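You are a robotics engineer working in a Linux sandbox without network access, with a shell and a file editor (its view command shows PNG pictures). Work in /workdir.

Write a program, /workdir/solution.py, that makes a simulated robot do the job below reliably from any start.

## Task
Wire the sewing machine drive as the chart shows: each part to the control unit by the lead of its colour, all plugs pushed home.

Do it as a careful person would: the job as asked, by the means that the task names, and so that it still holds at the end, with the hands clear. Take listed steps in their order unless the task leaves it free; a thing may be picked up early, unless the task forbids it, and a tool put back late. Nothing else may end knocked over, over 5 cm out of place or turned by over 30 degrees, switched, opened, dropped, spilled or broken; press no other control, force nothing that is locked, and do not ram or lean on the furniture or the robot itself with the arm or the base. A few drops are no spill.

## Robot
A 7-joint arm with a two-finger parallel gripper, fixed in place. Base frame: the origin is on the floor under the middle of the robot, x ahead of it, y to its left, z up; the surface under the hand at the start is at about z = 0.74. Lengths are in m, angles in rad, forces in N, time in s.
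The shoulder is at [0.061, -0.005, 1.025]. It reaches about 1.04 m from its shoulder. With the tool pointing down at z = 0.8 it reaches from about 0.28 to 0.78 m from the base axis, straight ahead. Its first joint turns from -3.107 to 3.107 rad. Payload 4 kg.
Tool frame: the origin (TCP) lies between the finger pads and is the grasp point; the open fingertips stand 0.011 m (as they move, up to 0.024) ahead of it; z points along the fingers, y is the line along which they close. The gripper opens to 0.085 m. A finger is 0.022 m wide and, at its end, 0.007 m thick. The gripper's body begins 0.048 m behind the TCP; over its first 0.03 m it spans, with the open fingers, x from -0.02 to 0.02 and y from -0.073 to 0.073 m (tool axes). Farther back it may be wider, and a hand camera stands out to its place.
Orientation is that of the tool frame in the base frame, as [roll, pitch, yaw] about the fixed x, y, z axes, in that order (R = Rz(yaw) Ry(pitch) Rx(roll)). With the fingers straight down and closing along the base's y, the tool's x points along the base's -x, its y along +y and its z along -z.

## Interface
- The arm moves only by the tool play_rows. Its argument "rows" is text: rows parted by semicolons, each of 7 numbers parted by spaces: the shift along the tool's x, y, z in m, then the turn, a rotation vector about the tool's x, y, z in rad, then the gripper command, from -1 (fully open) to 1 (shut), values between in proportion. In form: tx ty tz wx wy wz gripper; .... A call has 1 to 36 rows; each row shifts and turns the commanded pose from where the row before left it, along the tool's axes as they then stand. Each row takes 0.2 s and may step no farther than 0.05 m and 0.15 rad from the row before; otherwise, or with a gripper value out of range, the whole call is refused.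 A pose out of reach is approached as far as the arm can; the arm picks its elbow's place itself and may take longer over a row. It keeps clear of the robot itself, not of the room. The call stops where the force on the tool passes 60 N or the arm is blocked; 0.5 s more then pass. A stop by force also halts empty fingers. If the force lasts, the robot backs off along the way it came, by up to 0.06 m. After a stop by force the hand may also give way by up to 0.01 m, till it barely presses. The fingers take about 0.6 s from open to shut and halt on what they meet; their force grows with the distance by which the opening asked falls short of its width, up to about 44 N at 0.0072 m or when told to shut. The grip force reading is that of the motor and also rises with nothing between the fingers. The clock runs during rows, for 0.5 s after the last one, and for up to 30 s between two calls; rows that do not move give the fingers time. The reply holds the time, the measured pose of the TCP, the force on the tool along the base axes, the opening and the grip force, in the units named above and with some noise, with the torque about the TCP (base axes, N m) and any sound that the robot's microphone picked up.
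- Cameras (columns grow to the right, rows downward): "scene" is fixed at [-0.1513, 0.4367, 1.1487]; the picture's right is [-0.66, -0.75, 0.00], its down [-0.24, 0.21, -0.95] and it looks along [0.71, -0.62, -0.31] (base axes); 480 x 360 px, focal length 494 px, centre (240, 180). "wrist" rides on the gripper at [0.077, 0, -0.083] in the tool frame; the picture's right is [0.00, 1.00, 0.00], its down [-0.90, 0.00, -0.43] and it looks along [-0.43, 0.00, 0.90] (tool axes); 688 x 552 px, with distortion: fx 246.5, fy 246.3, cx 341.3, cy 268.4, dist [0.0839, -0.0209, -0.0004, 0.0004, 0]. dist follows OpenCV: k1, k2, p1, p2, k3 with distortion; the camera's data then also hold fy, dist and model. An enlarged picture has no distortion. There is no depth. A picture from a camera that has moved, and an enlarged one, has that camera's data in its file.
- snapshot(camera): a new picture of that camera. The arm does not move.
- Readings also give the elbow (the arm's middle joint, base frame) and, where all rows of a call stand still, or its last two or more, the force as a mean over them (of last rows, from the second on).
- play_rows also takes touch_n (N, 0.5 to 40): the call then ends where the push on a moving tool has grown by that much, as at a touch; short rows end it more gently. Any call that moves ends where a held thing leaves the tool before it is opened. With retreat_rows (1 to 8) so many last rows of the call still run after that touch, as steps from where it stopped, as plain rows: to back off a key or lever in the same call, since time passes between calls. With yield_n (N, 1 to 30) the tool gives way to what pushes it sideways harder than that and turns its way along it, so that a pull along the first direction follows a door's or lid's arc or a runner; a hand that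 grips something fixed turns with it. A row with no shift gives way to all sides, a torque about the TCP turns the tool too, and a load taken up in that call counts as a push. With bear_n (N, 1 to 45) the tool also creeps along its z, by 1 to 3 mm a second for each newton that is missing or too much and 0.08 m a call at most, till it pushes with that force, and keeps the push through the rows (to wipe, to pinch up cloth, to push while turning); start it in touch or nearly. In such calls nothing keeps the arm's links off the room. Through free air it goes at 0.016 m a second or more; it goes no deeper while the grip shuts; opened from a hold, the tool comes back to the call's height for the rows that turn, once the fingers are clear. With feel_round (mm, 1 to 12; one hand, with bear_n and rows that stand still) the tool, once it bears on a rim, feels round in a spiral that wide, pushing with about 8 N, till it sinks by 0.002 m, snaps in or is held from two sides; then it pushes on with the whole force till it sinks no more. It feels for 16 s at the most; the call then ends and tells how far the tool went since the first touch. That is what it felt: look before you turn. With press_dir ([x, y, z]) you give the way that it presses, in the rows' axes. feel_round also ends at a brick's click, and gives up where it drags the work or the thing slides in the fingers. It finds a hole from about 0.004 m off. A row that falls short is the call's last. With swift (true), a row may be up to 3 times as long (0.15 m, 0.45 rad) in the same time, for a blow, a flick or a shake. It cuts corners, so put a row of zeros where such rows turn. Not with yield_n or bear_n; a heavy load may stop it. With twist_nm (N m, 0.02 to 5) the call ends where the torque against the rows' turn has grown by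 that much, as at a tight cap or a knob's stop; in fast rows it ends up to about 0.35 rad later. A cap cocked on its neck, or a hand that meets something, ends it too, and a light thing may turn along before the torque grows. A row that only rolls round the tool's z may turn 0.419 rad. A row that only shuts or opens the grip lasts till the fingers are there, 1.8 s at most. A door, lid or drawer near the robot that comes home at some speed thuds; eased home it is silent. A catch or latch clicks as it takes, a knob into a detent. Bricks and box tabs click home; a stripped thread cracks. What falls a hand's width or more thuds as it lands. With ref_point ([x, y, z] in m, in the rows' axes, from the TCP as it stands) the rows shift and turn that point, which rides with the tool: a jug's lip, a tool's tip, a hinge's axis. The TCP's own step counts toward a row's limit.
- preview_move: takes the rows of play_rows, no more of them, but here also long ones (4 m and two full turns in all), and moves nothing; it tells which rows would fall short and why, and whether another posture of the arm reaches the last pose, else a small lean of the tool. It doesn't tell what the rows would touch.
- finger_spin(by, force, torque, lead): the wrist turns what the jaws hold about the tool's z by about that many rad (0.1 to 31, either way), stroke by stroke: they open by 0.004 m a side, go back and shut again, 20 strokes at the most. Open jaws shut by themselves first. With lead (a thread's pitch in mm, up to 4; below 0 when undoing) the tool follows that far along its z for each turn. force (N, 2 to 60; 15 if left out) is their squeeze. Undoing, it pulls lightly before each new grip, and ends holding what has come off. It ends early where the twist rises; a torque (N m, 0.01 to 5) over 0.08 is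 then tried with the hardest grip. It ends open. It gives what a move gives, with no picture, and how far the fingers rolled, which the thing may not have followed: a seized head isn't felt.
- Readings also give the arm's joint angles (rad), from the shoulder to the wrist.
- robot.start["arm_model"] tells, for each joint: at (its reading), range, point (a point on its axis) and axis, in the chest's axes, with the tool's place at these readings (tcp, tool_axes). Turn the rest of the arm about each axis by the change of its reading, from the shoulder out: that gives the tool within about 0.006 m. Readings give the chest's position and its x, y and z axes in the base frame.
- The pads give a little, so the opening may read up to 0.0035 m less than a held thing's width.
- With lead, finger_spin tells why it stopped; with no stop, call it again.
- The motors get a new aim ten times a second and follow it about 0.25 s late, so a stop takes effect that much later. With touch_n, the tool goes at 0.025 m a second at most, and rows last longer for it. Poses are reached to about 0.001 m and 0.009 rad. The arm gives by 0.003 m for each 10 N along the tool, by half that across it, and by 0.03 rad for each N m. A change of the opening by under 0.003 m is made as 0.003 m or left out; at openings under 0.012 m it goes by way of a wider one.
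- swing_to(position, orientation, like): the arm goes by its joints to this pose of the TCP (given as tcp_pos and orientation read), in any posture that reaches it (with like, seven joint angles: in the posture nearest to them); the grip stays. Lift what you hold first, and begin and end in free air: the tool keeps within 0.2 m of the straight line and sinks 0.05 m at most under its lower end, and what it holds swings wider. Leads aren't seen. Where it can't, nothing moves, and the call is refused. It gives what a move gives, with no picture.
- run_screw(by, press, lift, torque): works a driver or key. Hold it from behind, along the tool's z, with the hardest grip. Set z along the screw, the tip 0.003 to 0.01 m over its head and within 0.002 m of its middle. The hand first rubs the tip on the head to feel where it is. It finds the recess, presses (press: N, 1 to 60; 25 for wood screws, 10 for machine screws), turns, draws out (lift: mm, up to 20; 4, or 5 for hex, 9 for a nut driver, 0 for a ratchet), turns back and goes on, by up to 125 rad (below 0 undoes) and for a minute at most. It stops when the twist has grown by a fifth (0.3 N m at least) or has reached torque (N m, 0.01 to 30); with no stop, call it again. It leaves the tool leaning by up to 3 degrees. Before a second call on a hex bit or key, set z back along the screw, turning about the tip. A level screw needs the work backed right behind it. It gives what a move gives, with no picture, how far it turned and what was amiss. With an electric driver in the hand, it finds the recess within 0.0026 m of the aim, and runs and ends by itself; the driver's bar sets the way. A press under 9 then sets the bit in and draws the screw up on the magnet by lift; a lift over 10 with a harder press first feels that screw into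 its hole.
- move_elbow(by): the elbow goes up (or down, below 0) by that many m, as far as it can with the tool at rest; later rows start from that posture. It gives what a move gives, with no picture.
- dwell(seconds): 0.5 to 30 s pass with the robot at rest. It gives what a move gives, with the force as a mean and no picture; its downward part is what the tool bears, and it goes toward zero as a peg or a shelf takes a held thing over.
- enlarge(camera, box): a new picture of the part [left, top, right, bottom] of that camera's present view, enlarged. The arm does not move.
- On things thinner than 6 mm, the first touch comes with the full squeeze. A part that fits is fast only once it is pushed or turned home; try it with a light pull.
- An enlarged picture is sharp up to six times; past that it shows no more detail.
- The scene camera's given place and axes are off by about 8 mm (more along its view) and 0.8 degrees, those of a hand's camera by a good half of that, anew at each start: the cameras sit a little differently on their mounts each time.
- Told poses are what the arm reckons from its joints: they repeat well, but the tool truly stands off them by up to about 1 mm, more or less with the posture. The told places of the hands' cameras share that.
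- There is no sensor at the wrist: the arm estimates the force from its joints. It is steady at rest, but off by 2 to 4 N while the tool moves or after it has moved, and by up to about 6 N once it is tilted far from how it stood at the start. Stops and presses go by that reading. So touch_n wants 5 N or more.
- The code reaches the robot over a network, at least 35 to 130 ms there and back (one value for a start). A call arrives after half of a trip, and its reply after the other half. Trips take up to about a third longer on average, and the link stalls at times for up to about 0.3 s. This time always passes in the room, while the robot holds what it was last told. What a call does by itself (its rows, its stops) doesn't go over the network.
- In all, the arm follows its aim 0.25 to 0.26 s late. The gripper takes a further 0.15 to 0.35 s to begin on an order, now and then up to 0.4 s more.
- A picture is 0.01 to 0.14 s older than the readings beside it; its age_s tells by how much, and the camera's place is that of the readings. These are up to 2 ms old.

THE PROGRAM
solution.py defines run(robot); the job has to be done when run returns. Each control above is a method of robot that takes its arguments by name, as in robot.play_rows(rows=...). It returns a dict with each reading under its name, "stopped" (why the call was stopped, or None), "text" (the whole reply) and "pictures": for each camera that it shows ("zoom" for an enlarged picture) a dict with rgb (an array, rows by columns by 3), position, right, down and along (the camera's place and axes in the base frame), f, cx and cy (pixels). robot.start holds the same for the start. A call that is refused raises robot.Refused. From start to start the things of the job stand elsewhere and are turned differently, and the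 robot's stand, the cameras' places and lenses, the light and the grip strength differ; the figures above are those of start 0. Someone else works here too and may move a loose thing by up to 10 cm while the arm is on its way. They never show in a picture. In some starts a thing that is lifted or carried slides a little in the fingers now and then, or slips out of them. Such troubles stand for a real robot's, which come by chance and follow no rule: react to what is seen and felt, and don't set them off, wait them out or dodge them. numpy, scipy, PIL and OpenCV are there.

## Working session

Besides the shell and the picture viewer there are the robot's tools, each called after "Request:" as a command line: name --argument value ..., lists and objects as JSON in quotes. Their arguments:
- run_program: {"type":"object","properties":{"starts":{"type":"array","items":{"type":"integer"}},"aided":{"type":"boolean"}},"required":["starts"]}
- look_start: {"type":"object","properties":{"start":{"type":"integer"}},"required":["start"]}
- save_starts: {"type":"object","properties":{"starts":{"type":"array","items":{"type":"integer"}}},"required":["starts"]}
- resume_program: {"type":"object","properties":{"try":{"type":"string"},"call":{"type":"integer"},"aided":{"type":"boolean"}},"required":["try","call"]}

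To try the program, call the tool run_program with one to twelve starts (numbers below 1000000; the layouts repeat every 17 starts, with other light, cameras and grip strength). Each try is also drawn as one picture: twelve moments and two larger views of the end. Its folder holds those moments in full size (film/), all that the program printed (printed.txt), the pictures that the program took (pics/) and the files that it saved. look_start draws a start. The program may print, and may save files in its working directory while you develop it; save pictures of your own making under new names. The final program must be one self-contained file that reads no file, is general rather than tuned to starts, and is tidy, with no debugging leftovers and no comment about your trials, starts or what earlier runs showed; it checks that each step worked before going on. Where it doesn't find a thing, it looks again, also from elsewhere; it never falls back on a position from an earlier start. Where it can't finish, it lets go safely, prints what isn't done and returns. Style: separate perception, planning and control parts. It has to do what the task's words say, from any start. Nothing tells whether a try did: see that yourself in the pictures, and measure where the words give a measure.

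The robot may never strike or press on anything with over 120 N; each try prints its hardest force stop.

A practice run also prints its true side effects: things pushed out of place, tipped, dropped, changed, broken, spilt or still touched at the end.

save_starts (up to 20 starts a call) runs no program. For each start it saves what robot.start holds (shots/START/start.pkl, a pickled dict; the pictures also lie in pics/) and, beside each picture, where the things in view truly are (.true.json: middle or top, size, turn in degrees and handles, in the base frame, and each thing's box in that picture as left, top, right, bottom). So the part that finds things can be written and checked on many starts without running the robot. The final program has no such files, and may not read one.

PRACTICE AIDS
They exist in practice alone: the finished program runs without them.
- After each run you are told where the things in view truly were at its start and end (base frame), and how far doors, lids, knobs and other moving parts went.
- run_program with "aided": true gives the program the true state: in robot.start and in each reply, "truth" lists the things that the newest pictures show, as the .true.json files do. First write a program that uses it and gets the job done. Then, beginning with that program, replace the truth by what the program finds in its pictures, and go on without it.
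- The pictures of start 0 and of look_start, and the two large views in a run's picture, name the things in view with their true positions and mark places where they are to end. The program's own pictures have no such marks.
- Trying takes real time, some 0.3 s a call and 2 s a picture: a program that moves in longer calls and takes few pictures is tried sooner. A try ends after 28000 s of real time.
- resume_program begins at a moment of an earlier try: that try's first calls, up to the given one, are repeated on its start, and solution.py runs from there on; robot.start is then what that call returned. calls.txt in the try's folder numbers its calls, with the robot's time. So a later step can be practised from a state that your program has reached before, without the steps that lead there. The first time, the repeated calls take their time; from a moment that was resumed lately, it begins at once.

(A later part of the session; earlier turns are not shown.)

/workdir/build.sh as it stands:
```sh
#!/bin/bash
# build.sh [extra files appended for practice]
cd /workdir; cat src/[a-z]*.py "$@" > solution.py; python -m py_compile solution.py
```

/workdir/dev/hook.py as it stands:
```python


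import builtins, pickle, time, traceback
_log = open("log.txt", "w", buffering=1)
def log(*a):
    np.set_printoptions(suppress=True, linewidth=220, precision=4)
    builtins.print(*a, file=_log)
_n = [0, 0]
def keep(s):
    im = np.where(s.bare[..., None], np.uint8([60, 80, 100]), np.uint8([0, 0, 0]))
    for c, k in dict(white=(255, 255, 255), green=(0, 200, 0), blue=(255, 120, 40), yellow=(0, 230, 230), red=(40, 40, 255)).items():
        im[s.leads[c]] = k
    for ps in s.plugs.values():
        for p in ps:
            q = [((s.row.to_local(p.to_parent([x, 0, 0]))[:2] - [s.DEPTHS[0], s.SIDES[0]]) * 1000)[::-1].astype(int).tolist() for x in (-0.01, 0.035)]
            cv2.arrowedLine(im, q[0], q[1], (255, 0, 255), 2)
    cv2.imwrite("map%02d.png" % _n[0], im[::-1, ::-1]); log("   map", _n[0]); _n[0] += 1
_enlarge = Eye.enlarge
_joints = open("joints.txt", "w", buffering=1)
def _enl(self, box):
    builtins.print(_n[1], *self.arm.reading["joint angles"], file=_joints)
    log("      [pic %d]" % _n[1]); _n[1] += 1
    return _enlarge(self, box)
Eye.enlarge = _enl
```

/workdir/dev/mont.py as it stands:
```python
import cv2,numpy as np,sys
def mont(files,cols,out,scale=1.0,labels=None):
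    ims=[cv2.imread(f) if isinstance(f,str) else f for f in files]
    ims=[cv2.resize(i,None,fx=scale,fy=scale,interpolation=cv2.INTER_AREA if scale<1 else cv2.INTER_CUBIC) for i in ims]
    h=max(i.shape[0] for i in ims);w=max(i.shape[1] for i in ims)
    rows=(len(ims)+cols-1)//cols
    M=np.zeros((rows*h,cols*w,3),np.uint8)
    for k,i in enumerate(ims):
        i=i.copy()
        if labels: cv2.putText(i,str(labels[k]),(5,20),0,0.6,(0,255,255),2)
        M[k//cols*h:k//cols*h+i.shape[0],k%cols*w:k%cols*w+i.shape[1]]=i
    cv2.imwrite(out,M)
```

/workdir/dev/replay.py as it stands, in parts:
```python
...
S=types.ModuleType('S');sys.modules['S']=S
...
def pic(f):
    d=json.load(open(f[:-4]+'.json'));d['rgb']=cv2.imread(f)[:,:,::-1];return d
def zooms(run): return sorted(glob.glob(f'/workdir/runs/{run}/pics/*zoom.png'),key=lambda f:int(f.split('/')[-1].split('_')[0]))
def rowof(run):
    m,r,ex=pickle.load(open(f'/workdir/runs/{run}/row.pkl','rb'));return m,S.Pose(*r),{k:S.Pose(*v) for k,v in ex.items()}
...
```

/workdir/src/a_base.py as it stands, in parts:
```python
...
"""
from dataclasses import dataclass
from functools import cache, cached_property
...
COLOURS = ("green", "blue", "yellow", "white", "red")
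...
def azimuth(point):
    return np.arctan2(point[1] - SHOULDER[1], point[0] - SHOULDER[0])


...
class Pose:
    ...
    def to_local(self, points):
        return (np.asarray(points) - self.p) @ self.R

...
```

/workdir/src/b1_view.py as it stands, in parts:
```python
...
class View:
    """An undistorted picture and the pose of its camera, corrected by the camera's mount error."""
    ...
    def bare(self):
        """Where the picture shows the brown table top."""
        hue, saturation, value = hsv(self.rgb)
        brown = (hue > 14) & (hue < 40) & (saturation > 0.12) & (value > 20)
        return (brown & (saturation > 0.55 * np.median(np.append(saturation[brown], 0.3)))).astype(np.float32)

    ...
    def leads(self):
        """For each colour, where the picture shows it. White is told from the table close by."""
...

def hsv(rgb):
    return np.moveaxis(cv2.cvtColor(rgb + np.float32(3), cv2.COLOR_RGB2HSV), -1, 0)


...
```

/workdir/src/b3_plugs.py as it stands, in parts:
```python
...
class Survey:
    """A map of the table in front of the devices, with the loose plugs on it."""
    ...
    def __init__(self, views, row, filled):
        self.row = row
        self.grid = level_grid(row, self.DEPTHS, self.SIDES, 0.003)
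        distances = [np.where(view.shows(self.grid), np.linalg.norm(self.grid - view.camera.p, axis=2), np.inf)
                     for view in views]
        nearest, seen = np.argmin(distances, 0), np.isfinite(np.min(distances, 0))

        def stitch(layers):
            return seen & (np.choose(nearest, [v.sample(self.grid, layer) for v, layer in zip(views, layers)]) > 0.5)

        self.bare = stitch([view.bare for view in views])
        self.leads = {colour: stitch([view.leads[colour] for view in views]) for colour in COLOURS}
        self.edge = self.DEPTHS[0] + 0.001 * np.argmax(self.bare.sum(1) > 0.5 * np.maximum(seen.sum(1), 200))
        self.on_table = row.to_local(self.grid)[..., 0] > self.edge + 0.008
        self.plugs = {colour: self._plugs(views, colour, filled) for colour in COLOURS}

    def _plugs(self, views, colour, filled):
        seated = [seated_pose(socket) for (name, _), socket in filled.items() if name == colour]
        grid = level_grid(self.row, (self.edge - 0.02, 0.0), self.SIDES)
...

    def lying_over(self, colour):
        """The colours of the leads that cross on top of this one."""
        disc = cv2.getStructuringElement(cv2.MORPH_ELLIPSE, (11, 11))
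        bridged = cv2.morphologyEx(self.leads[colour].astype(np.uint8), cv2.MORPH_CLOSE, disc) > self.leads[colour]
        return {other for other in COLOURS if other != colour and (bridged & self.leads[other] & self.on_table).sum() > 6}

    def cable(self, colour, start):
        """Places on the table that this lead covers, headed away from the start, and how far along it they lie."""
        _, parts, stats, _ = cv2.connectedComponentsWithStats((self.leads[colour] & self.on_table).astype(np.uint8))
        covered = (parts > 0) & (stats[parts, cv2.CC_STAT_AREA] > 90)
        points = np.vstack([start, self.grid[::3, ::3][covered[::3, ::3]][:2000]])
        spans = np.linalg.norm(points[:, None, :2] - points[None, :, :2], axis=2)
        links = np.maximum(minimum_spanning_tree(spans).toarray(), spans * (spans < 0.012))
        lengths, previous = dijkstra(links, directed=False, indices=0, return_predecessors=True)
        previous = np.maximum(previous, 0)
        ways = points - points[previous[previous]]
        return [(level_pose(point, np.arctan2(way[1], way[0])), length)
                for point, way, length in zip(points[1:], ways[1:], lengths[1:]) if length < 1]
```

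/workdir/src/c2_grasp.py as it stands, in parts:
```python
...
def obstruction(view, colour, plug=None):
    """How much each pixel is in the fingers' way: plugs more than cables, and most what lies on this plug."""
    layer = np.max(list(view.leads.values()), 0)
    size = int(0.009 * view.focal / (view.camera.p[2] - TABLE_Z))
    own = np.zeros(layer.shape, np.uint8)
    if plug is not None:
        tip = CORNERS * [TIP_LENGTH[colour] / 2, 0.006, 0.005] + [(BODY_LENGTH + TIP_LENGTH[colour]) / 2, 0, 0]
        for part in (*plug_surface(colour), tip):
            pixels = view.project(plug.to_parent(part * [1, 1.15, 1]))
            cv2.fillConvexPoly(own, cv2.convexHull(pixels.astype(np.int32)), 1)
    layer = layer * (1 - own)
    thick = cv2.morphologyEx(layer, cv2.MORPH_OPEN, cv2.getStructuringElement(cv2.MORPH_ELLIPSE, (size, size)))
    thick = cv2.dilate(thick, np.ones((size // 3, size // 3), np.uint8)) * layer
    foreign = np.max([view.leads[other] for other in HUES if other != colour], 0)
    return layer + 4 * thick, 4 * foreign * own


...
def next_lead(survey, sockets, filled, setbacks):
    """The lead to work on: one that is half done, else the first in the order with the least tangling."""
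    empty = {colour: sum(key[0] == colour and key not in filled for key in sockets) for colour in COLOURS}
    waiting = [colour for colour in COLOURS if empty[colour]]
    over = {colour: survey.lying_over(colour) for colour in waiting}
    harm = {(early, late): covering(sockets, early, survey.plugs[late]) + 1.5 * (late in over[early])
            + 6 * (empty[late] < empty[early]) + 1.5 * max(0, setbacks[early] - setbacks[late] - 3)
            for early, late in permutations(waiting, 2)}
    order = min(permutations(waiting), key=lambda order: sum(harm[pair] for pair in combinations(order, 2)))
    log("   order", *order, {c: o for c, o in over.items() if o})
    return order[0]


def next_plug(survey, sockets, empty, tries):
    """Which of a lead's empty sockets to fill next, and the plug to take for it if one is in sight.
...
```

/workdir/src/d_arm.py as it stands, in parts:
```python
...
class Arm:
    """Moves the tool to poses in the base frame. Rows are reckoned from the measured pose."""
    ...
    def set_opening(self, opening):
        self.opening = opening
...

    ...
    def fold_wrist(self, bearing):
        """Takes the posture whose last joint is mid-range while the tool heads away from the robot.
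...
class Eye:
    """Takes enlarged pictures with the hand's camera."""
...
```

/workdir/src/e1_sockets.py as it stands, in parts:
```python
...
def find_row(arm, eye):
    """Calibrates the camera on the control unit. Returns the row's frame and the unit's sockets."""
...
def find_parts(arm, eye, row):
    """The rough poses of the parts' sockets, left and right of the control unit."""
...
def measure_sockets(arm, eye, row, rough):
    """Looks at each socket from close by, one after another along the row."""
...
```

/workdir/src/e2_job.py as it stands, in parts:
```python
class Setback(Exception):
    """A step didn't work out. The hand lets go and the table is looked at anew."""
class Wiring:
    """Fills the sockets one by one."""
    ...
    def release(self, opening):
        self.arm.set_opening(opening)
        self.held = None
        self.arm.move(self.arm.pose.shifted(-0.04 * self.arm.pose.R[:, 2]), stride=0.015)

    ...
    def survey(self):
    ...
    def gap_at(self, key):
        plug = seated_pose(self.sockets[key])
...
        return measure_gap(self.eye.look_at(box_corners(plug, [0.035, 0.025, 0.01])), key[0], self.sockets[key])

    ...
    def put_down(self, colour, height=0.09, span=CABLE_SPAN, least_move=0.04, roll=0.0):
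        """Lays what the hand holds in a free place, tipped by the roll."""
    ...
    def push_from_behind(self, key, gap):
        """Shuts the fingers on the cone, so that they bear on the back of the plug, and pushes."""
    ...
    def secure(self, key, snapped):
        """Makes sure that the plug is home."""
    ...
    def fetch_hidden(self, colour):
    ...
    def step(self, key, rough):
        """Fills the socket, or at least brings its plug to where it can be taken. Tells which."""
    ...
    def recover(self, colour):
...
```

```bash
cd /workdir && cat src/d_arm.py src/e1_sockets.py src/e2_job.py
```

```text
# --------------------------------------------------------------------------------------------
# Control: the arm and its camera
# --------------------------------------------------------------------------------------------

class Arm:
    """Moves the tool to poses in the base frame. Rows are reckoned from the measured pose."""

    def __init__(self, robot):
        self.robot = robot
        self.reading = robot.start
        self.opening = FULL_OPENING
        self.snaps = 0

    @property
    def pose(self):
        axes = Rotation.from_euler("xyz", self.reading["orientation"]).as_matrix()
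        return Pose(np.array(self.reading["tcp_pos"], float), axes)

    @property
    def force(self):
        return np.array(self.reading.get("mean force", self.reading["ft_force"]), float)

    @property
    def width(self):
        return self.reading["grip_width"]

    def _rows(self, poses):
        rows, last = [], self.pose
        jaws = 1 - 2 * self.opening / FULL_OPENING
        for pose in poses:
            row = [*last.to_local(pose.p), *turn_between(last.R, pose.R), jaws]
            rows.append(" ".join(f"{value:.6f}" for value in row))
            last = pose
        return "; ".join(rows)

    def _path(self, waypoints, stride):
        poses = [self.pose]
        for waypoint in waypoints:
            poses += steps_between(poses[-1], waypoint, stride)
        return poses[1:]

    def reaches(self, *waypoints):
        poses = self._path(waypoints, 0.045)
        keep = np.unique(np.linspace(0, len(poses) - 1, 12).round().astype(int))
        return "would fall short" not in self.robot.preview_move(rows=self._rows([poses[i] for i in keep]))

    def move(self, *waypoints, stride=0.04, rest=0, **options):
        """Goes through the waypoints. Returns why it stopped early, or None."""
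        poses = self._path(waypoints, stride)
        poses += poses[-1:] * rest
        for first in range(0, len(poses), 36):
            part = poses[first:first + 36]
            self.reading = self.robot.play_rows(rows=self._rows(part), **options)
            self.snaps += "snap" in self.reading["text"].partition("heard:")[2].split("\n")[0]
            reason = self.reading["stopped"] or ("out of reach" in self.reading["text"] and "out of reach")
            if reason:
                log("     stop:", reason[:150], self.reading["joint angles"] if "reach" in reason else "")
                return reason
        return None

    def arrive(self, tool):
        """A short, gentle move that is repeated until the tool stands just there."""
        for _ in range(3):
            reason = self.move(tool, stride=0.01, rest=1, touch_n=12)
            if reason or np.linalg.norm(self.pose.p - tool.p) < 0.0005:
                break
        return reason

    def feel_in(self, way):
        """Bears on what lies this way and feels round for a hole."""
        self.move(self.pose, rest=2, bear_n=25, press_dir=(way @ self.pose.R).tolist(), feel_round=4)

    def push(self, way, unloaded, snaps, most_force, most_travel):
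        """Pushes step by step, giving way to side forces, till a little after the next snap. Then eases off."""
        start, asked = self.pose.p, np.zeros(3)
        for _ in range(14):
            snapped = self.snaps > snaps
            load = self.force - unloaded
            side = load - way * (load @ way)
            step = 0.004 * way + 0.0002 * side * (np.linalg.norm(side) > 4)
            asked += step
            if self.move(self.pose.shifted(step), rest=2):
                start, asked = self.pose.p, np.zeros(3)
                break
            log("       push", (self.pose.p - start) @ way * 1000 // 0.1 / 10, round(-(self.force - unloaded) @ way), round(np.linalg.norm(side)), self.snaps - snaps)
            if snapped or -(self.force - unloaded) @ way > most_force or (self.pose.p - start) @ way > most_travel:
                break
        self.move(self.pose.shifted(self.pose.p - start - asked), stride=0.01, rest=1)

    def set_opening(self, opening):
        self.opening = opening
        self.reading = self.robot.play_rows(rows=self._rows([self.pose]))

    def _swing(self, joints):
        start = self.robot.start
        model = start["arm_model"]
        pose = Pose(np.array(model["tcp"]), np.array(model["tool_axes"]).T)
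        for point, axis, at, angle in reversed(list(zip(model["point"], model["axis"], model["at"], joints))):
            rotation = turn(np.array(axis) * (angle - at))
            pose = Pose(point + rotation @ (pose.p - point), rotation @ pose.R)
        pose = Pose(np.array(start["chest position"]), np.array(start["chest axes"]).T) @ pose
        self.reading = self.robot.swing_to(
            position=pose.p.tolist(), orientation=Rotation.from_matrix(pose.R).as_euler("xyz").tolist(),
            like=[float(angle) for angle in joints])

    def fold_wrist(self, bearing):
        """Takes the posture whose last joint is mid-range while the tool heads away from the robot.

        The wrist is turned over while it is straight, high above the table.
        """
        self.move(Pose(np.append(self.pose.p[:2], max(self.pose.p[2], 1.05)), self.pose.R),
                  Pose(np.append(SHOULDER, 1.09) + 0.36 * direction(bearing), self.pose.R))
        joints = np.array(self.reading["joint angles"])
        joints[5] = np.copysign(0.1, joints[5])
        self._swing(joints)
        for bend in (-0.1, -1.46):
            self._swing([-bearing - 0.48, 0.27, -1.14, 1.57, -2.9, bend, -0.26])


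class Eye:
    """Takes enlarged pictures with the hand's camera."""

    def __init__(self, arm):
        self.arm = arm
        self.mount = np.zeros(6)

    def enlarge(self, box):
        reply = self.arm.robot.enlarge(camera="wrist", box=[int(round(edge)) for edge in box])
        return View(reply["pictures"]["zoom"], self.mount)

    def look_at(self, points):
        """A picture that is just large enough to show the points."""
        lens = self.arm.robot.start["pictures"]["wrist"]
        local = (self.arm.pose @ Pose(CAMERA_PLACE, CAMERA_AXES).nudged(self.mount)).to_local(points)
        flat = local[:, :2] / np.maximum(local[:, 2:], 0.02)
        radius = np.minimum((flat ** 2).sum(1, keepdims=True), 2.5)
        pixels = flat * (1 + 0.0839 * radius - 0.0209 * radius ** 2) * lens["f"] + [lens["cx"], lens["cy"]]
        size = np.array(lens["rgb"].shape[1::-1])
        low, high = np.clip(pixels.min(0), 0, size), np.clip(pixels.max(0), 0, size)
        half = size / 2 * np.clip(np.max((high - low) / size), 1 / 6, 1)
        middle = np.clip((low + high) / 2, half, size - half)
        return self.enlarge([*(middle - half), *(middle + half)])


# --------------------------------------------------------------------------------------------
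# The job
# --------------------------------------------------------------------------------------------

class GiveUp(Exception):
    """The job can't go on."""


def box_corners(pose, half):
    return pose.to_parent(CORNERS * half)


def find_row(arm, eye):
    """Calibrates the camera on the control unit. Returns the row's frame and the unit's sockets."""
    for bearing in (0.2, -0.4, 0.8, -1.0, 1.4, 0.0, 0.5):
        arm.move(Pose(np.append(arm.pose.p[:2], 1.06), arm.pose.R),
                 Pose(np.append(SHOULDER, 1.06) + 0.38 * direction(bearing), tool_axes(bearing, 0.42)), rest=1)
        face = find_control_unit([eye.enlarge([0, 40, 400, 360]), eye.enlarge([288, 40, 688, 360])])
        if face is None:
            continue
        views = []
        for heading, lean, roll, distance in CALIBRATION_VIEWS:
            axes = tool_axes(face.heading + np.radians(heading), np.radians(lean), np.radians(roll))
            tool = viewpoint(face.p, axes, distance, 0.05)
            if arm.reaches(tool) and not arm.move(tool, rest=2):
                views.append(eye.look_at(box_corners(face, [0, 0.125, 0.035])))
        result = calibrate(views, face)
        if result:
            eye.mount, sockets = result
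            middle = np.mean([socket.p for socket in sockets.values()], 0)
            return level_pose([*middle[:2], TABLE_Z], sockets["red"].heading), sockets
    raise GiveUp("the control unit wasn't found")


def find_parts(arm, eye, row):
    """The rough poses of the parts' sockets, left and right of the control unit."""
    parts = {}
    for distance, sides in ((0.3, (0.26, -0.27)), (0.24, (-0.4, -0.2, 0.2, 0.4, 0.55, -0.55))):
        for side in sides:
            face = Pose(row.to_parent([0, side, SOCKET_HEIGHT]), row.R)
            tool = viewpoint(face.p, tool_axes(row.heading, np.radians(20)), distance, 0.1)
            if len(parts) == len(COLOURS) or not arm.reaches(tool) or arm.move(tool, rest=1):
                continue
            for colour, label in scan_face(eye.look_at(box_corners(face, [0, 0.19, 0.03])), face, 0.17):
                if abs(row.to_local(label.p)[1]) > 0.12:
                    parts.setdefault(colour, label)
    return parts


def measure_sockets(arm, eye, row, rough):
    """Looks at each socket from close by, one after another along the row."""
    exact = {}
    for key, socket in sorted(rough.items(), key=lambda item: row.to_local(item[1].p)[1]):
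        for shift in ([0, 0, 0], [-0.02, 0, 0.03], [-0.04, 0, 0.01]):
            arm.move(socket_viewpoint(socket).shifted(row.R @ shift), rest=3)
            found = measure_socket(eye.look_at(box_corners(socket, [0, 0.03, 0.028])), socket, key[0])
            if found is not None:
                exact[key] = found
                break
    return exact


class Setback(Exception):
    """A step didn't work out. The hand lets go and the table is looked at anew."""


class Wiring:
    """Fills the sockets one by one."""

    def __init__(self, arm, eye, row, sockets):
        self.arm, self.eye, self.row, self.sockets = arm, eye, row, sockets
        self.filled = set()
        self.setbacks = dict.fromkeys(COLOURS, 0)
        self.table = None
        self.held = None

    @property
    def seated(self):
        return [seated_pose(self.sockets[key]) for key in self.filled]

    def anchor(self, colour):
        """The plug of this lead that is in its socket, if any."""
        return next((seated_pose(self.sockets[key]) for key in self.filled if key[0] == colour), None)

    # ---- moves

    def travel(self, tool, height=0.11, rest=1, anchor=None, span=CABLE_SPAN, **options):
        start = self.arm.pose
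        route = clear_route(start, [at_height(start, height), at_height(tool, height), tool], self.arm.width, self.row)
        if anchor is not None:
            route = on_leash([start, *route], anchor, span)[1:]
        reason = self.arm.move(*route, rest=rest, **options)
        if reason:
            raise Setback(reason)

    def release(self, opening):
        self.arm.set_opening(opening)
        self.held = None
        self.arm.move(self.arm.pose.shifted(-0.04 * self.arm.pose.R[:, 2]), stride=0.015)

    # ---- looking

    def survey(self):
        sides = [-0.3, 0.0, 0.3]
        if self.row.to_local(self.arm.pose.p)[1] > 0:
            sides.reverse()
        views = []
        for side in sides:
            self.travel(survey_viewpoint(self.row, side), 0.2)
            views.append(self.eye.enlarge([150, 0, 538, 311]))
        self.table = Survey(views, self.row, {key: self.sockets[key] for key in self.filled})
        log("survey t=%.0f" % self.arm.reading["clock"], *[c[0] + str([(*(self.row.to_local(p.p)[:2] * 1000).round().astype(int).tolist(), round(np.degrees(wrap(p.heading - self.row.heading)))) for p in v]).replace(" ", "") for c, v in self.table.plugs.items() if v])
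        keep(self.table)

    def look_at(self, thing, lean, above_fingers, half):
        for tool in close_viewpoints(thing, lean, above_fingers, self.arm.width, self.row):
            if self.arm.reaches(at_height(tool, 0.11), tool):
                self.travel(tool, rest=2)
                return self.eye.look_at(box_corners(thing, half))
        raise Setback("no place to look from")

    def look_at_plug(self, colour, plug):
        """The plug's full pose and a view of it from straight above."""
        above = self.look_at(plug, 0, 0.44, [0.05, 0.04, 0.005])
        found = plug_near(above, colour, plug, self.seated)
        if found is None:
            raise Setback("the plug is no longer where it was")
        plug = fit_plug([above], colour, found, [0.01, 0.01, 0.0005, 0.05, 0.05, 0.3])[0]
        plug = level_pose(plug.p, plug.heading)
        return measure_plug([above, self.look_at(plug, LEAN, 0.05, [0.045, 0.035, 0.005])], colour, plug, self.seated), above

    def gap_at(self, key):
        plug = seated_pose(self.sockets[key])
        self.travel(kept_clear(viewpoint(plug.p, tool_axes(plug.heading, 0.15), 0.19, 0.05), self.arm.width, self.row, 0.008), 0.1, rest=2)
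        return measure_gap(self.eye.look_at(box_corners(plug, [0.035, 0.025, 0.01])), key[0], self.sockets[key])

    def look_in_hand(self, colour):
        """Brings what is known of the held plug up to date."""
        view = self.eye.look_at(box_corners(self.arm.pose @ self.held, [0.028, 0.012, 0.008]))
        held = measure_held_plug(view, colour, self.arm.pose, self.held)
        if held is None:
            raise Setback("the plug isn't in the fingers as it should be")
        self.held = held

    # ---- handling

    def choose(self, grasps, most_cost):
        """The best grip that the arm can reach, or None."""
        for grasp in sorted(grasps, key=lambda grasp: grasp.cost)[:40]:
            if grasp.cost < most_cost and self.arm.reaches(at_height(grasp.tool, 0.09), grasp.tool):
                return grasp
        return None

    def grip(self, grasp, thing, widths):
        """Comes down by feel and shuts the fingers. A cable under them is passed over."""
        arm = self.arm
        arm.opening = grasp.opening
        self.travel(grasp.tool.shifted(-0.025 * grasp.tool.R[:, 2]), 0.09)
        arm.arrive(grasp.tool.shifted(-0.02 * grasp.tool.R[:, 2]))
        f0 = arm.force
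        if arm.move(grasp.tool, stride=0.005, rest=1, touch_n=8):
            arm.move(arm.pose.shifted(UP * (0.001 + 0.0003 * max(0, arm.force[2] - f0[2]))), rest=1)
        log("   grasp cost %.0f direct %s open %.0f" % (grasp.cost, grasp.fit_to_insert, grasp.opening * 1000), (thing.to_local(grasp.thing.p) * 1000).round(), "down", (arm.force - f0).round(), ((arm.pose.p - grasp.tool.p) * 1000).round(1))
        if arm.pose.p[2] > grasp.tool.p[2] + 0.0065:
            raise Setback("something is in the fingers' way")
        arm.set_opening(0.0)
        if not widths[0] < arm.width < widths[1]:
            raise Setback(f"the fingers closed to {arm.width * 1000:.1f} mm")
        self.held = arm.pose.inverse() @ thing

    def put_down(self, colour, height=0.09, span=CABLE_SPAN, least_move=0.04, roll=0.0):
        """Lays what the hand holds in a free place, tipped by the roll."""
        anchor = self.anchor(colour)
        place = free_place(self.table, self.arm.pose @ self.held, anchor, span - 0.05, least_move)
        tool = Pose(place.p, place.R @ turn([roll, 0, 0])) @ self.held.inverse()
        tool = tool.shifted(UP * max(0, TABLE_Z + 0.001 - tool.to_parent(hand_points(self.arm.width + 0.008))[:, 2].min()))
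        tool = kept_clear(tool, self.arm.width + 0.008, self.row, 0.008)
        log("   put down at", (self.row.to_local(place.p) * 1000).round(), round(np.degrees(wrap(place.heading - self.row.heading))))
        self.travel(tool.shifted(UP * 0.025), height, anchor=anchor, span=span)
        self.arm.move(tool, stride=0.005, touch_n=6)
        self.release(self.arm.width + 0.008)

    def pull_out(self, colour, around, span, least_move=0.07):
        """Draws a plug that can't be gripped into the open by its cable."""
        view = self.look_at(around, 0, 0.44, [0.055, 0.055, 0.005])
        grasp = self.choose(cable_grasps(view, colour, around, self.row, self.seated), 250)
        if grasp is None:
            raise Setback("no way to grip the cable")
        self.grip(grasp, grasp.thing, (0.001, 0.011))
        self.put_down(colour, 0.05 + least_move, span, least_move)

    def carry(self, key):
        """Takes the plug to its socket, high enough for the cable to pass over the other leads.

        If the cable runs under a wired lead, it is instead drawn along low, slowly and by feel.
        """
        colour, socket = key[0], self.sockets[key]
        anchor = self.anchor(colour)
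        tool = seated_pose(socket).shifted(socket.R @ [-0.07, 0, 0.01]) @ self.held.inverse()
        if any(self.anchor(other) for other in self.table.lying_over(colour)):
            log("   low carry")
            self.travel(tool, 0.12, rest=2, anchor=anchor, touch_n=12)
        else:
            self.travel(tool, 0.2 if anchor is None else 0.3, rest=2, anchor=anchor)
        self.look_in_hand(colour)

    def insert(self, key):
        """Feels the plug into its socket and pushes until it snaps. Tells whether it did."""
        arm, socket, tip = self.arm, self.sockets[key], TIP_LENGTH[key[0]]
        goal, way = seated_pose(socket) @ self.held.inverse(), socket.R[:, 0]
        self.travel(goal.shifted(-(tip + 0.015) * way), 0)
        reason = arm.arrive(goal.shifted(-(tip + 0.003) * way))
        if reason:
            raise Setback(reason)
        unloaded, snaps = arm.force, arm.snaps

        def report(name):
            log("     " + name, ((arm.pose.p - goal.p) @ socket.R * 1000).round(1), ((arm.force - unloaded) @ socket.R).round(), "SNAP" * (arm.snaps - snaps))

        arm.feel_in(way)
        report("feel")
        if arm.snaps == snaps and (arm.pose.p - goal.p) @ way < 0.004 - tip:
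            arm.move(arm.pose.shifted(-0.035 * way), stride=0.01)
            raise Setback("the plug didn't find its socket")
        arm.push(way, unloaded, snaps, 42, (goal.p - arm.pose.p) @ way + 0.007)
        report("pushed")
        self.release(0.026)
        return arm.snaps > snaps

    def push_from_behind(self, key, gap):
        """Shuts the fingers on the cone, so that they bear on the back of the plug, and pushes."""
        arm, way = self.arm, self.sockets[key].R[:, 0]
        tool = (seated_pose(self.sockets[key]) @ IN_HAND.inverse()).shifted(-(gap + 0.0275) * way - 0.001 * UP)
        snaps = arm.snaps
        arm.opening = 0.024
        self.travel(tool.shifted(-0.025 * tool.R[:, 2]), 0.1)
        if not arm.arrive(tool):
            unloaded = arm.force
            arm.set_opening(0.0)
            arm.push(way, unloaded, snaps, 48, gap + 0.012)
            log("     behind", arm.width, ((arm.pose.p - tool.p) @ self.sockets[key].R * 1000).round(1), ((arm.force - unloaded) @ self.sockets[key].R).round())
        self.release(0.024)
        return arm.snaps > snaps

    # ---- the job

    def secure(self, key, snapped):
        """Makes sure that the plug is home."""
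        gap = self.gap_at(key)
        if gap is not None and (gap > 0.0018 or not snapped):
            snapped = self.push_from_behind(key, gap)
            gap = self.gap_at(key)
        log("   RESULT", key, snapped, gap and round(gap * 1000, 1))
        if gap is None:
            raise Setback("the plug isn't in its socket")
        self.filled.add(key)

    def fetch_hidden(self, colour):
        anchor = self.anchor(colour)
        start = self.row.p if anchor is None else anchor.to_parent([-0.03, 0, 0])
        spots = [(spot, length) for spot, length in self.table.cable(colour, start)
                 if self.table.edge + 0.03 < self.row.to_local(spot.p)[0] < -0.04]
        if not spots:
            raise Setback("the lead isn't in sight")
        farthest = max(length for _, length in spots)
        spot, length = min(spots, key=lambda item: abs(item[1] - farthest + 0.04 * (1 + self.setbacks[colour] % 4)))
        self.pull_out(colour, spot, min(CABLE_SPAN, length), np.clip(CABLE_LENGTH + 0.03 - length, 0.08, 0.22))

    def step(self, key, rough):
        """Fills the socket, or at least brings its plug to where it can be taken. Tells which."""
        colour = key[0]
        if rough is None:
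            self.fetch_hidden(colour)
            return False
        plug, view = self.look_at_plug(colour, rough)
        grasp = plug and self.choose(plug_grasps(view, colour, plug, self.row, self.seated), 220)
        if grasp is None:
            back = 0.06 + 0.03 * (self.setbacks[colour] % 3)
            self.pull_out(colour, level_pose(rough.to_parent([-back, 0, 0]), rough.heading), CABLE_SPAN - back)
            return False
        if grasp.fit_to_insert:
            self.grip(grasp, plug, (BODY_WIDTH[colour] - 0.002, BODY_WIDTH[colour] + 0.0012))
            self.held = Pose(self.held.p * [1, 0, 1], turn([0, turn_between(IN_HAND.R, self.held.R)[1], 0]) @ IN_HAND.R)
        else:
            self.grip(grasp, level_pose(plug.p, plug.heading), (0.003, BODY_WIDTH[colour] + 0.0015))
        slide = way_out(view, plug)
        if slide:
            log("   slide", slide)
            tool = self.arm.pose.shifted(slide * direction(plug.heading) + 0.004 * UP)
            self.arm.move(kept_clear(tool, self.arm.width, self.row, 0.002), stride=0.005, touch_n=8)
        if not grasp.fit_to_insert:
            on_side = lies_on_side(colour, plug)
            self.put_down(colour, roll=0.9 * on_side * np.sign(plug.R[:, 0] @ self.row.R[:, 1]) * -1)
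            return False
        self.carry(key)
        self.secure(key, self.insert(key))
        return True

    def recover(self, colour):
        if self.held is not None and self.arm.width > 0.003:
            try:
                self.put_down(colour, least_move=0)
                return
            except Setback:
                pass
        self.release(self.arm.width + 0.01)

    def run(self):
        for _ in range(MOST):
            if len(self.filled) == len(self.sockets):
                break
            self.survey()
            colour = next_lead(self.table, self.sockets, self.filled, self.setbacks)
            empty = [key for key in self.sockets if key[0] == colour and key not in self.filled]
            key, plug = next_plug(self.table, self.sockets, empty, self.setbacks[colour])
            log("STEP", key)
            try:
                if self.step(key, plug):
                    self.setbacks[colour] = 0
            except Setback as setback:
                log("   SETBACK", setback)
                self.setbacks[key[0]] += 1
                self.recover(key[0])
        self.survey()


MOST = 22


def run(robot):
    arm = Arm(robot)
    eye = Eye(arm)
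    arm.fold_wrist(0.2)
    row, unit = find_row(arm, eye)
    parts = find_parts(arm, eye, row)
    rough = {(colour, end): socket for end, found in (("unit", unit), ("part", parts)) for colour, socket in found.items()}
    sockets = measure_sockets(arm, eye, row, rough)
    pickle.dump((eye.mount,(row.p,row.R),{k:(v.p,v.R) for k,v in sockets.items()}),open('row.pkl','wb'))
    log("mount", eye.mount, len(sockets), "sockets")
    wiring = Wiring(arm, eye, row, sockets)
    arm.set_opening(0.03)
    wiring.run()
    print(len(wiring.filled), "home", wiring.setbacks)
```

```bash
cd /workdir && ls runs dev && cat dev/t10.py dev/replay.py dev/show.sh dev/maps.py dev/t6.py
```

```text
dev:
cal1.py
cal2.py
geo1.py
hook.py
kin.py
lib0.py
m1.png
m2.png
m3.png
maps.py
mont.py
plug1.py
replay.py
show.sh
t1.py
t10.py
t2.py
t3.py
t4.py
t5.py
t6.py
t7.py
t8.py
t9.py
x1.py

runs:
002_start1
003_start0
004_start0
005_start0
006_start0
007_start0
008_start0
009_start0
011_start0
012_start1
012_start13
012_start18
012_start3
013_start1
013_start8
014_start1
015_start1
015_start11
015_start28
015_start8
016_start0
016_start1
016_start29
016_start33
016_start4
016_start8
017_start0
017_start13
018_start13
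019_start0
019_start13
019_start4
from replay import *
S.log=print
for run in ('019_start0','019_start13','019_start4'):
    Z=zooms(run); m,row,so=rowof(run)
    sv=S.Survey([S.View(pic(Z[j]),m) for j in (22,23,24)],row,{})
    S.next_lead(sv,so,set(),dict.fromkeys(S.COLOURS,0))
    for e in S.COLOURS: print('   ',e,[round(float(S.covering(so,e,sv.plugs[l])),1) for l in S.COLOURS])
import sys,glob,json,pickle,cv2,numpy as np,types
sys.path.insert(0,'/workdir/dev')
from mont import mont
np.set_printoptions(suppress=True,linewidth=220,precision=4)
S=types.ModuleType('S');sys.modules['S']=S
exec(compile(''.join(open(f).read() for f in sorted(glob.glob('/workdir/src/[a-z]*.py'))),'S','exec'),S.__dict__)
def pic(f):
    d=json.load(open(f[:-4]+'.json'));d['rgb']=cv2.imread(f)[:,:,::-1];return d
def zooms(run): return sorted(glob.glob(f'/workdir/runs/{run}/pics/*zoom.png'),key=lambda f:int(f.split('/')[-1].split('_')[0]))
def rowof(run):
    m,r,ex=pickle.load(open(f'/workdir/runs/{run}/row.pkl','rb'));return m,S.Pose(*r),{k:S.Pose(*v) for k,v in ex.items()}
def truth(st):
    T={}
    for c in('wrist','scene'):
        for t in json.load(open(f'/workdir/shots/{st}/pics/000_{c}.true.json'))['things']:
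            if 'plug' in t['name']: T[(t['name'].split()[0],tuple(t['centre']))]=t['yaw']+90
    return T
def draw(im,v,colour,plug,col=(255,255,0)):
    pts,_=S.outline(v,colour,plug)
    for p in v.project(plug.to_parent(pts)): cv2.circle(im,tuple(np.round(p).astype(int)),1,col,-1)
def bgr(v): return np.ascontiguousarray(v.rgb[:,:,::-1].astype(np.uint8))
#!/bin/bash
awk '/\[pic/{gsub(/ *\[pic /,"[");last=$0;next}{if(last!=""){printf "%s",last;last=""};print}' /workdir/runs/$1/log.txt | sed 's/  */ /g; s/; the commanded pose.*//; s/stopped in row/row/; s/the force on the tool changed by as much as was asked/touch/' | grep -v -E '^ (press|eased|map)|it sank and' | cut -c1-200
import sys,glob
sys.path.insert(0,'/workdir/dev')
from mont import mont
import cv2
fs=sorted(glob.glob(f'/workdir/runs/{sys.argv[1]}/map*.png'))
idx=[int(a) for a in sys.argv[2:]] or range(len(fs))
mont([cv2.imread(fs[i])[:340,150:1150] for i in idx],3,'/workdir/dev/m1.png',0.48,list(idx))
from replay import *
run=sys.argv[1]; idx=[int(a) for a in sys.argv[2:]]
Z=zooms(run)
mont([Z[i] for i in idx],3,'dev/m1.png',0.7,[str(i) for i in idx])
```

View /workdir/start0/pics/000_scene.png

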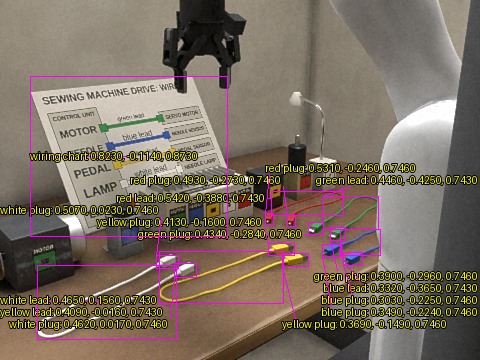

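```bash
cd /workdir && cat > dev/t11.py <<'EOF'
from replay import *
S.log=print
ims=[]
for run in ('019_start0','019_start13','019_start4'):
    Z=zooms(run); m,row,so=rowof(run)
    sv=S.Survey([S.View(pic(Z[j]),m) for j in (22,23,24)],row,{})
    im = np.where(sv.bare[..., None], np.uint8([60, 80, 100]), np.uint8([0, 0, 0]))
    for c, k in dict(white=(255, 255, 255), green=(0, 200, 0), blue=(255, 120, 40), yellow=(0, 230, 230), red=(40, 40, 255)).items():
        im[sv.leads[c]] = k
    disc = cv2.getStructuringElement(cv2.MORPH_ELLIPSE, (11, 11))
    for c in S.COLOURS:
        br = cv2.morphologyEx(sv.leads[c].astype(np.uint8), cv2.MORPH_CLOSE, disc) > sv.leads[c]
        for o in S.COLOURS:
            if o!=c:
                x=br&sv.leads[o]&sv.on_table
                if x.sum()>6: im[x]=(255,0,255); print(run,c,'under',o,x.sum())
    ims.append(im[::-1,::-1][:340,150:1150])
cv2.imwrite('dev/m1.png',np.vstack(ims))
EOF
python dev/t11.py
```

```text
019_start0 yellow under green 486
019_start0 red under yellow 11
019_start0 red under white 9
019_start13 blue under green 14
019_start13 yellow under green 17
019_start4 green under white 9
019_start4 yellow under green 460
019_start4 white under green 11
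```

View /workdir/dev/m1.png

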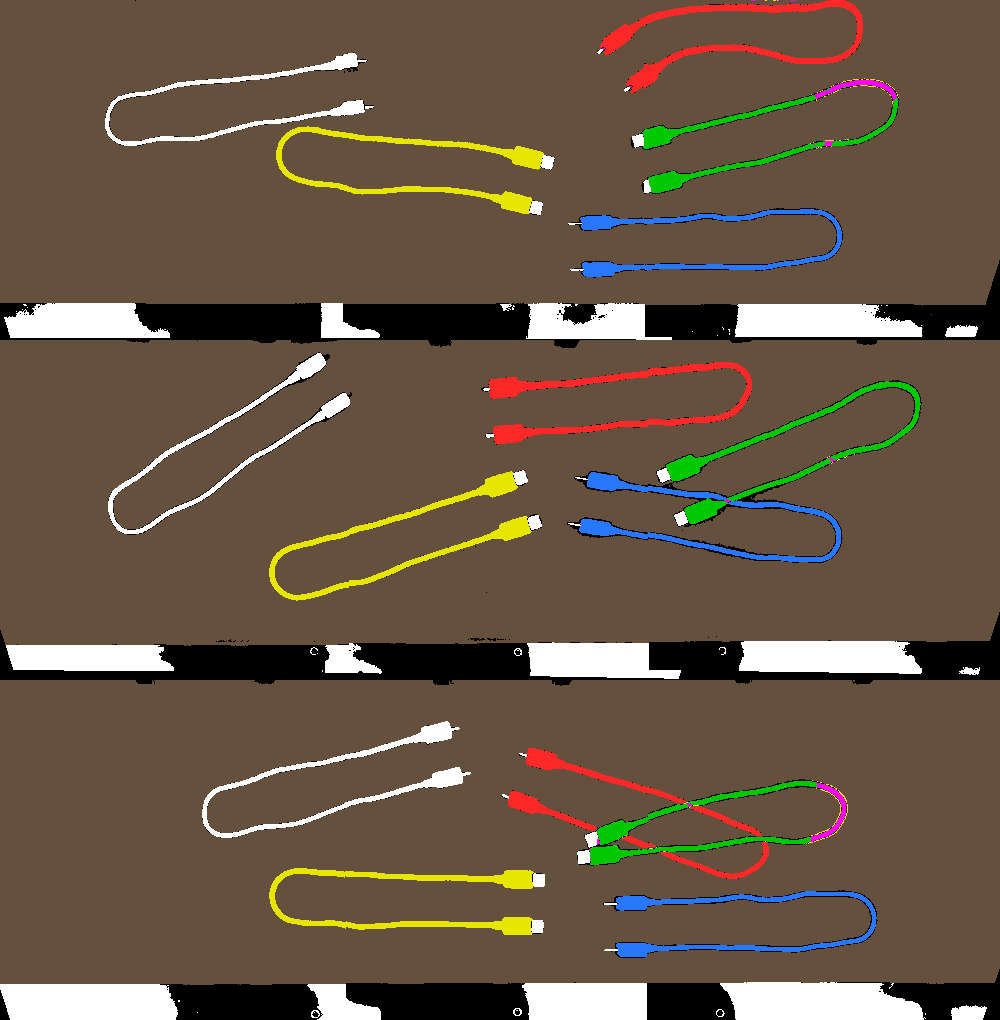

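```bash
cd /workdir && python - <<'EOF'
import re
p='src/b3_plugs.py'
s=open(p).read()
a=s.index("    def lying_over(self, colour):")
b=s.index("    def cable(self, colour, start):")
s=s[:a]+'''    def _pieces(self, colour):
        """The stretches of a lead that show on the table, without fringes and specks."""
        solid = cv2.morphologyEx((self.leads[colour] & self.on_table).astype(np.uint8), cv2.MORPH_OPEN, disc(3))
        count, parts, stats, _ = cv2.connectedComponentsWithStats(solid)
        return [parts == part for part in range(1, count) if np.hypot(*stats[part, 2:4]) > 28]

    def _lying_over(self, colour):
        """The colours of the leads that cross on top of this one, and so cut it in two."""
        between = sum(cv2.dilate(piece.astype(np.uint8), disc(17)) for piece in self.pieces[colour]) > 1
        return {other for other in COLOURS
                if other != colour and sum((between & piece).sum() for piece in self.pieces[other]) > 6}

'''+s[b:]
s=s.replace('''        self.plugs = {colour: self._plugs(views, colour, filled) for colour in COLOURS}
''','''        self.plugs = {colour: self._plugs(views, colour, filled) for colour in COLOURS}
        self.pieces = {colour: self._pieces(colour) for colour in COLOURS}
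        self.over = {colour: self._lying_over(colour) for colour in COLOURS}
''')
s=s.replace('''        _, parts, stats, _ = cv2.connectedComponentsWithStats((self.leads[colour] & self.on_table).astype(np.uint8))
        covered = (parts > 0) & (stats[parts, cv2.CC_STAT_AREA] > 90)
''','''        covered = sum(self.pieces[colour], np.zeros_like(self.bare))
''')
open(p,'w').write(s)
p='src/b1_view.py'
s=open(p).read()
s=s.replace('''def hsv(rgb):''','''def disc(size):
    return cv2.getStructuringElement(cv2.MORPH_ELLIPSE, (size, size))


def hsv(rgb):''')
open(p,'w').write(s)
p='src/c2_grasp.py'
s=open(p).read()
s=s.replace("cv2.getStructuringElement(cv2.MORPH_ELLIPSE, (size, size))","disc(size)")
s=s.replace('''    over = {colour: survey.lying_over(colour) for colour in waiting}
''','').replace("late in over[early]","late in survey.over[early]").replace("in over.items()","in survey.over.items()")
open(p,'w').write(s)
p='src/e2_job.py'
s=open(p).read()
s=s.replace("self.table.lying_over(colour)","self.table.over[colour]")
open(p,'w').write(s)
EOF
python dev/t10.py | grep order; ./build.sh dev/hook.py
```

```text
   order green red white blue yellow {}
   order green white blue red yellow {'blue': {'green'}}
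   order green white blue red yellow {'red': {'green'}}
```

```bash
cd /workdir && python - <<'EOF'
p='src/e2_job.py'
s=open(p).read()
a=s.index("    def secure(self, key, snapped):")
b=s.index("    def fetch_hidden(self, colour):")
s=s[:a]+'''    def secure(self, key, snapped):
        """Makes sure that the plug is home, and notes how it looks there."""
        self.filled.pop(key, None)
        gap = self.gap_at(key)
        if gap is not None and (gap > 0.0018 or not snapped):
            snapped = self.push_from_behind(key, gap)
            gap = self.gap_at(key)
        log("   RESULT", key, snapped, gap and round(gap * 1000, 1))
        if gap is None:
            raise Setback("the plug isn't in its socket")
        self.filled[key] = gap

    def inspect(self):
        """Looks whether all plugs still sit as they did, and pushes in those that don't."""
        for key in sorted(self.filled, key=lambda key: self.row.to_local(self.sockets[key].p)[1]):
            gap = self.gap_at(key)
            log("   INSPECT", key, gap and round(gap * 1000, 1), round(self.filled[key] * 1000, 1))
            if gap is None or gap > min(self.filled[key] + 0.0006, 0.0018):
                self.secure(key, False)

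'''+s[b:]
s=s.replace("self.filled = set()","self.filled = {}")
a=s.index("    def recover(self, colour):")
s=s[:a]+'''    def recover(self, colour, setback):
        """Lets go of whatever the hand holds, and unwinds the arm if it has run into its limits."""
        if self.held is not None and self.arm.width > 0.003:
            with suppress(Setback):
                self.put_down(colour, least_move=0)
        self.release(min(self.arm.width + 0.01, 0.04))
        if "out of reach" in str(setback):
            self.arm.fold_wrist(azimuth(self.row.p))

    def run(self):
        for _ in range(MOST_STEPS):
            colour = None
            try:
                if len(self.filled) == len(self.sockets):
                    self.inspect()
                    return
                self.survey()
                colour = next_lead(self.table, self.sockets, self.filled, self.tries)
                empty = [key for key in self.sockets if key[0] == colour and key not in self.filled]
                key, plug = next_plug(self.table, self.sockets, empty, self.tries[colour])
                log("STEP", key)
                self.tries[colour] += 1
                if self.step(key, plug):
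                    self.tries[colour] = 0
            except Setback as setback:
                log("   SETBACK", setback)
                self.recover(colour, setback)


MOST_STEPS = 24


def run(robot):
    arm = Arm(robot)
    eye = Eye(arm)
    arm.fold_wrist(0.2)
    row, unit = find_row(arm, eye)
    parts = find_parts(arm, eye, row)
    rough = {(colour, end): socket for end, found in (("unit", unit), ("part", parts)) for colour, socket in found.items()}
    sockets = measure_sockets(arm, eye, row, rough)
    pickle.dump((eye.mount,(row.p,row.R),{k:(v.p,v.R) for k,v in sockets.items()}),open('row.pkl','wb'))
    log("mount", eye.mount, len(sockets), "sockets")
    wiring = Wiring(arm, eye, row, sockets)
    arm.set_opening(0.03)
    wiring.run()
    wiring.survey()
    print(len(wiring.filled), "home")
'''
s=s.replace("self.setbacks","self.tries")
open(p,'w').write(s)
p='src/c2_grasp.py'
s=open(p).read()
s=s.replace("setbacks","tries")
open(p,'w').write(s)
p='src/a_base.py'
s=open(p).read()
s=s.replace("from dataclasses import dataclass","from contextlib import suppress\nfrom dataclasses import dataclass")
open(p,'w').write(s)
EOF
grep -n "tries" src/*.py; ./build.sh dev/hook.py
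```

```text
src/c2_grasp.py:178:def next_lead(survey, sockets, filled, tries):
src/c2_grasp.py:183:            + 6 * (empty[late] < empty[early]) + 1.5 * max(0, tries[early] - tries[late] - 3)
src/c2_grasp.py:190:def next_plug(survey, sockets, empty, tries):
src/c2_grasp.py:202:    plug = plugs.pop((int(row.to_local(plugs[1].p)[0] < survey.edge + 0.105) + tries // 2) % 2)
src/e2_job.py:13:        self.tries = dict.fromkeys(COLOURS, 0)
src/e2_job.py:215:        spot, length = min(spots, key=lambda item: abs(item[1] - farthest + 0.04 * (1 + self.tries[colour] % 4)))
src/e2_job.py:227:            back = 0.06 + 0.03 * (self.tries[colour] % 3)
src/e2_job.py:265:                colour = next_lead(self.table, self.sockets, self.filled, self.tries)
src/e2_job.py:267:                key, plug = next_plug(self.table, self.sockets, empty, self.tries[colour])
src/e2_job.py:269:                self.tries[colour] += 1
src/e2_job.py:271:                    self.tries[colour] = 0
```

Request:
run_program --starts '[0,13,4]'

```text
start 0: the program ran to its end; ended at 948 s after 572 calls; force stops 0; side effects: none; picture: runs/020_start0/film.png
truly, at the start (base frame, m): green lead middle [0.446, -0.425, 0.743]; green plug middle [0.39, -0.296, 0.746], turned 14.0 degrees; green plug middle [0.434, -0.284, 0.746], turned 14.0 degrees; blue lead middle [0.332, -0.365, 0.743]; blue plug middle [0.303, -0.225, 0.746], turned 2.0 degrees; blue plug middle [0.349, -0.224, 0.746], turned 2.0 degrees; yellow lead middle [0.409, -0.016, 0.743]; yellow plug middle [0.369, -0.149, 0.746], turned 166.0 degrees; yellow plug middle [0.413, -0.16, 0.746], turned 166.0 degrees; white lead middle [0.465, 0.156, 0.743]; white plug middle [0.462, 0.017, 0.746], turned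 -172.0 degrees; white plug middle [0.507, 0.023, 0.746], turned -172.0 degrees; red lead middle [0.542, -0.388, 0.743]; red plug middle [0.493, -0.273, 0.746], turned 35.0 degrees; red plug middle [0.531, -0.246, 0.746], turned 35.0 degrees; wiring chart middle [0.823, -0.114, 0.873], turned -85.0 degrees
truly, at the end (base frame, m): green lead middle [0.51, 0.024, 0.767]; green plug middle [0.56, 0.204, 0.782], turned -88.0 degrees; green plug middle [0.56, -0.047, 0.782], turned -88.0 degrees; blue lead middle [0.426, -0.012, 0.762]; blue plug middle [0.561, 0.055, 0.782], turned -90.0 degrees; blue plug middle [0.561, -0.088, 0.782], turned -90.0 degrees; yellow lead middle [0.513, -0.214, 0.773]; yellow plug middle [0.56, -0.304, 0.782], turned -92.0 degrees; yellow plug middle [0.56, -0.13, 0.782], turned -90.0 degrees; white lead middle [0.512, -0.28, 0.777]; white plug middle [0.558, -0.494, 0.782], turned -94.0 degrees; white plug middle [0.558, -0.171, 0.782], turned -93.0 degrees; red lead middle [0.449, -0.316, 0.757]; red plug middle [0.558, -0.405, 0.782], turned -90.0 degrees; red plug middle [0.558, -0.215, 0.781], turned -89.0 degrees
10 home

start 13: the program ran to its end; ended at 873 s after 550 calls; force stops 0; side effects: none; picture: runs/020_start13/film.png
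truly, at the start (base frame, m): green lead middle [0.688, 0.05, 0.743]; green plug middle [0.55, 0.083, 0.746], turned 67.0 degrees; green plug middle [0.568, 0.126, 0.746], turned 67.0 degrees; blue lead middle [0.565, 0.05, 0.743]; blue plug middle [0.464, 0.151, 0.746], turned 36.0 degrees; blue plug middle [0.501, 0.177, 0.746], turned 36.0 degrees; yellow lead middle [0.297, 0.288, 0.743]; yellow plug middle [0.41, 0.203, 0.746], turned -117.0 degrees; yellow plug middle [0.431, 0.244, 0.746], turned -117.0 degrees; white lead middle [0.237, 0.472, 0.743]; white plug middle [0.366, 0.419, 0.746], turned -103.0 degrees; white plug middle [0.376, 0.464, 0.746], turned -103.0 degrees; red lead middle [0.591, 0.205, 0.743]; red plug middle [0.47, 0.275, 0.746], turned 50.0 degrees; red plug middle [0.499, 0.31, 0.746], turned 50.0 degrees
truly, at the end (base frame, m): green lead middle [0.321, 0.436, 0.758]; green plug middle [0.287, 0.576, 0.782], turned -44.0 degrees; green plug middle [0.464, 0.399, 0.782], turned -46.0 degrees; blue lead middle [0.349, 0.324, 0.76]; blue plug middle [0.393, 0.471, 0.782], turned -45.0 degrees; blue plug middle [0.494, 0.37, 0.782], turned -44.0 degrees; yellow lead middle [0.493, 0.179, 0.763]; yellow plug middle [0.644, 0.212, 0.781], turned -42.0 degrees; yellow plug middle [0.523, 0.34, 0.783], turned -45.0 degrees; white lead middle [0.64, 0.16, 0.759]; white plug middle [0.552, 0.309, 0.781], turned -44.0 degrees; white plug middle [0.78, 0.081, 0.782], turned -46.0 degrees; red lead middle [0.558, 0.127, 0.767]; red plug middle [0.582, 0.279, 0.783], turned -45.0 degrees; red plug middle [0.716, 0.144, 0.783], turned -46.0 degrees
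10 home

start 4: the program ran to its end; ended at 853 s after 592 calls; force stops 0; side effects: none; picture: runs/020_start4/film.png
truly, at the start (base frame, m): green lead middle [0.637, 0.114, 0.745]; green plug middle [0.513, 0.188, 0.747], turned 50.0 degrees; green plug middle [0.533, 0.198, 0.751], turned 65.0 degrees; blue lead middle [0.585, 0.022, 0.743]; blue plug middle [0.468, 0.102, 0.746], turned 46.0 degrees; blue plug middle [0.499, 0.135, 0.746], turned 46.0 degrees; yellow lead middle [0.327, 0.313, 0.743]; yellow plug middle [0.406, 0.196, 0.746], turned -136.0 degrees; yellow plug middle [0.44, 0.228, 0.746], turned -136.0 degrees; white lead middle [0.354, 0.441, 0.743]; white plug middle [0.46, 0.349, 0.746], turned -121.0 degrees; white plug middle [0.484, 0.389, 0.746], turned -121.0 degrees; red lead middle [0.579, 0.166, 0.743]; red plug middle [0.496, 0.28, 0.746], turned 26.0 degrees; red plug middle [0.539, 0.297, 0.746], turned 31.0 degrees
truly, at the end (base frame, m): green lead middle [0.356, 0.473, 0.758]; green plug middle [0.322, 0.612, 0.782], turned -44.0 degrees; green plug middle [0.499, 0.435, 0.782], turned -46.0 degrees; blue lead middle [0.383, 0.359, 0.76]; blue plug middle [0.427, 0.505, 0.782], turned -45.0 degrees; blue plug middle [0.529, 0.405, 0.782], turned -45.0 degrees; yellow lead middle [0.526, 0.216, 0.76]; yellow plug middle [0.679, 0.248, 0.781], turned -45.0 degrees; yellow plug middle [0.559, 0.375, 0.781], turned -44.0 degrees; white lead middle [0.645, 0.173, 0.764]; white plug middle [0.583, 0.34, 0.779], turned -44.0 degrees; white plug middle [0.816, 0.116, 0.782], turned -45.0 degrees; red lead middle [0.595, 0.162, 0.759]; red plug middle [0.616, 0.313, 0.783], turned -44.0 degrees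; red plug middle [0.752, 0.18, 0.782], turned -45.0 degrees
10 home
```

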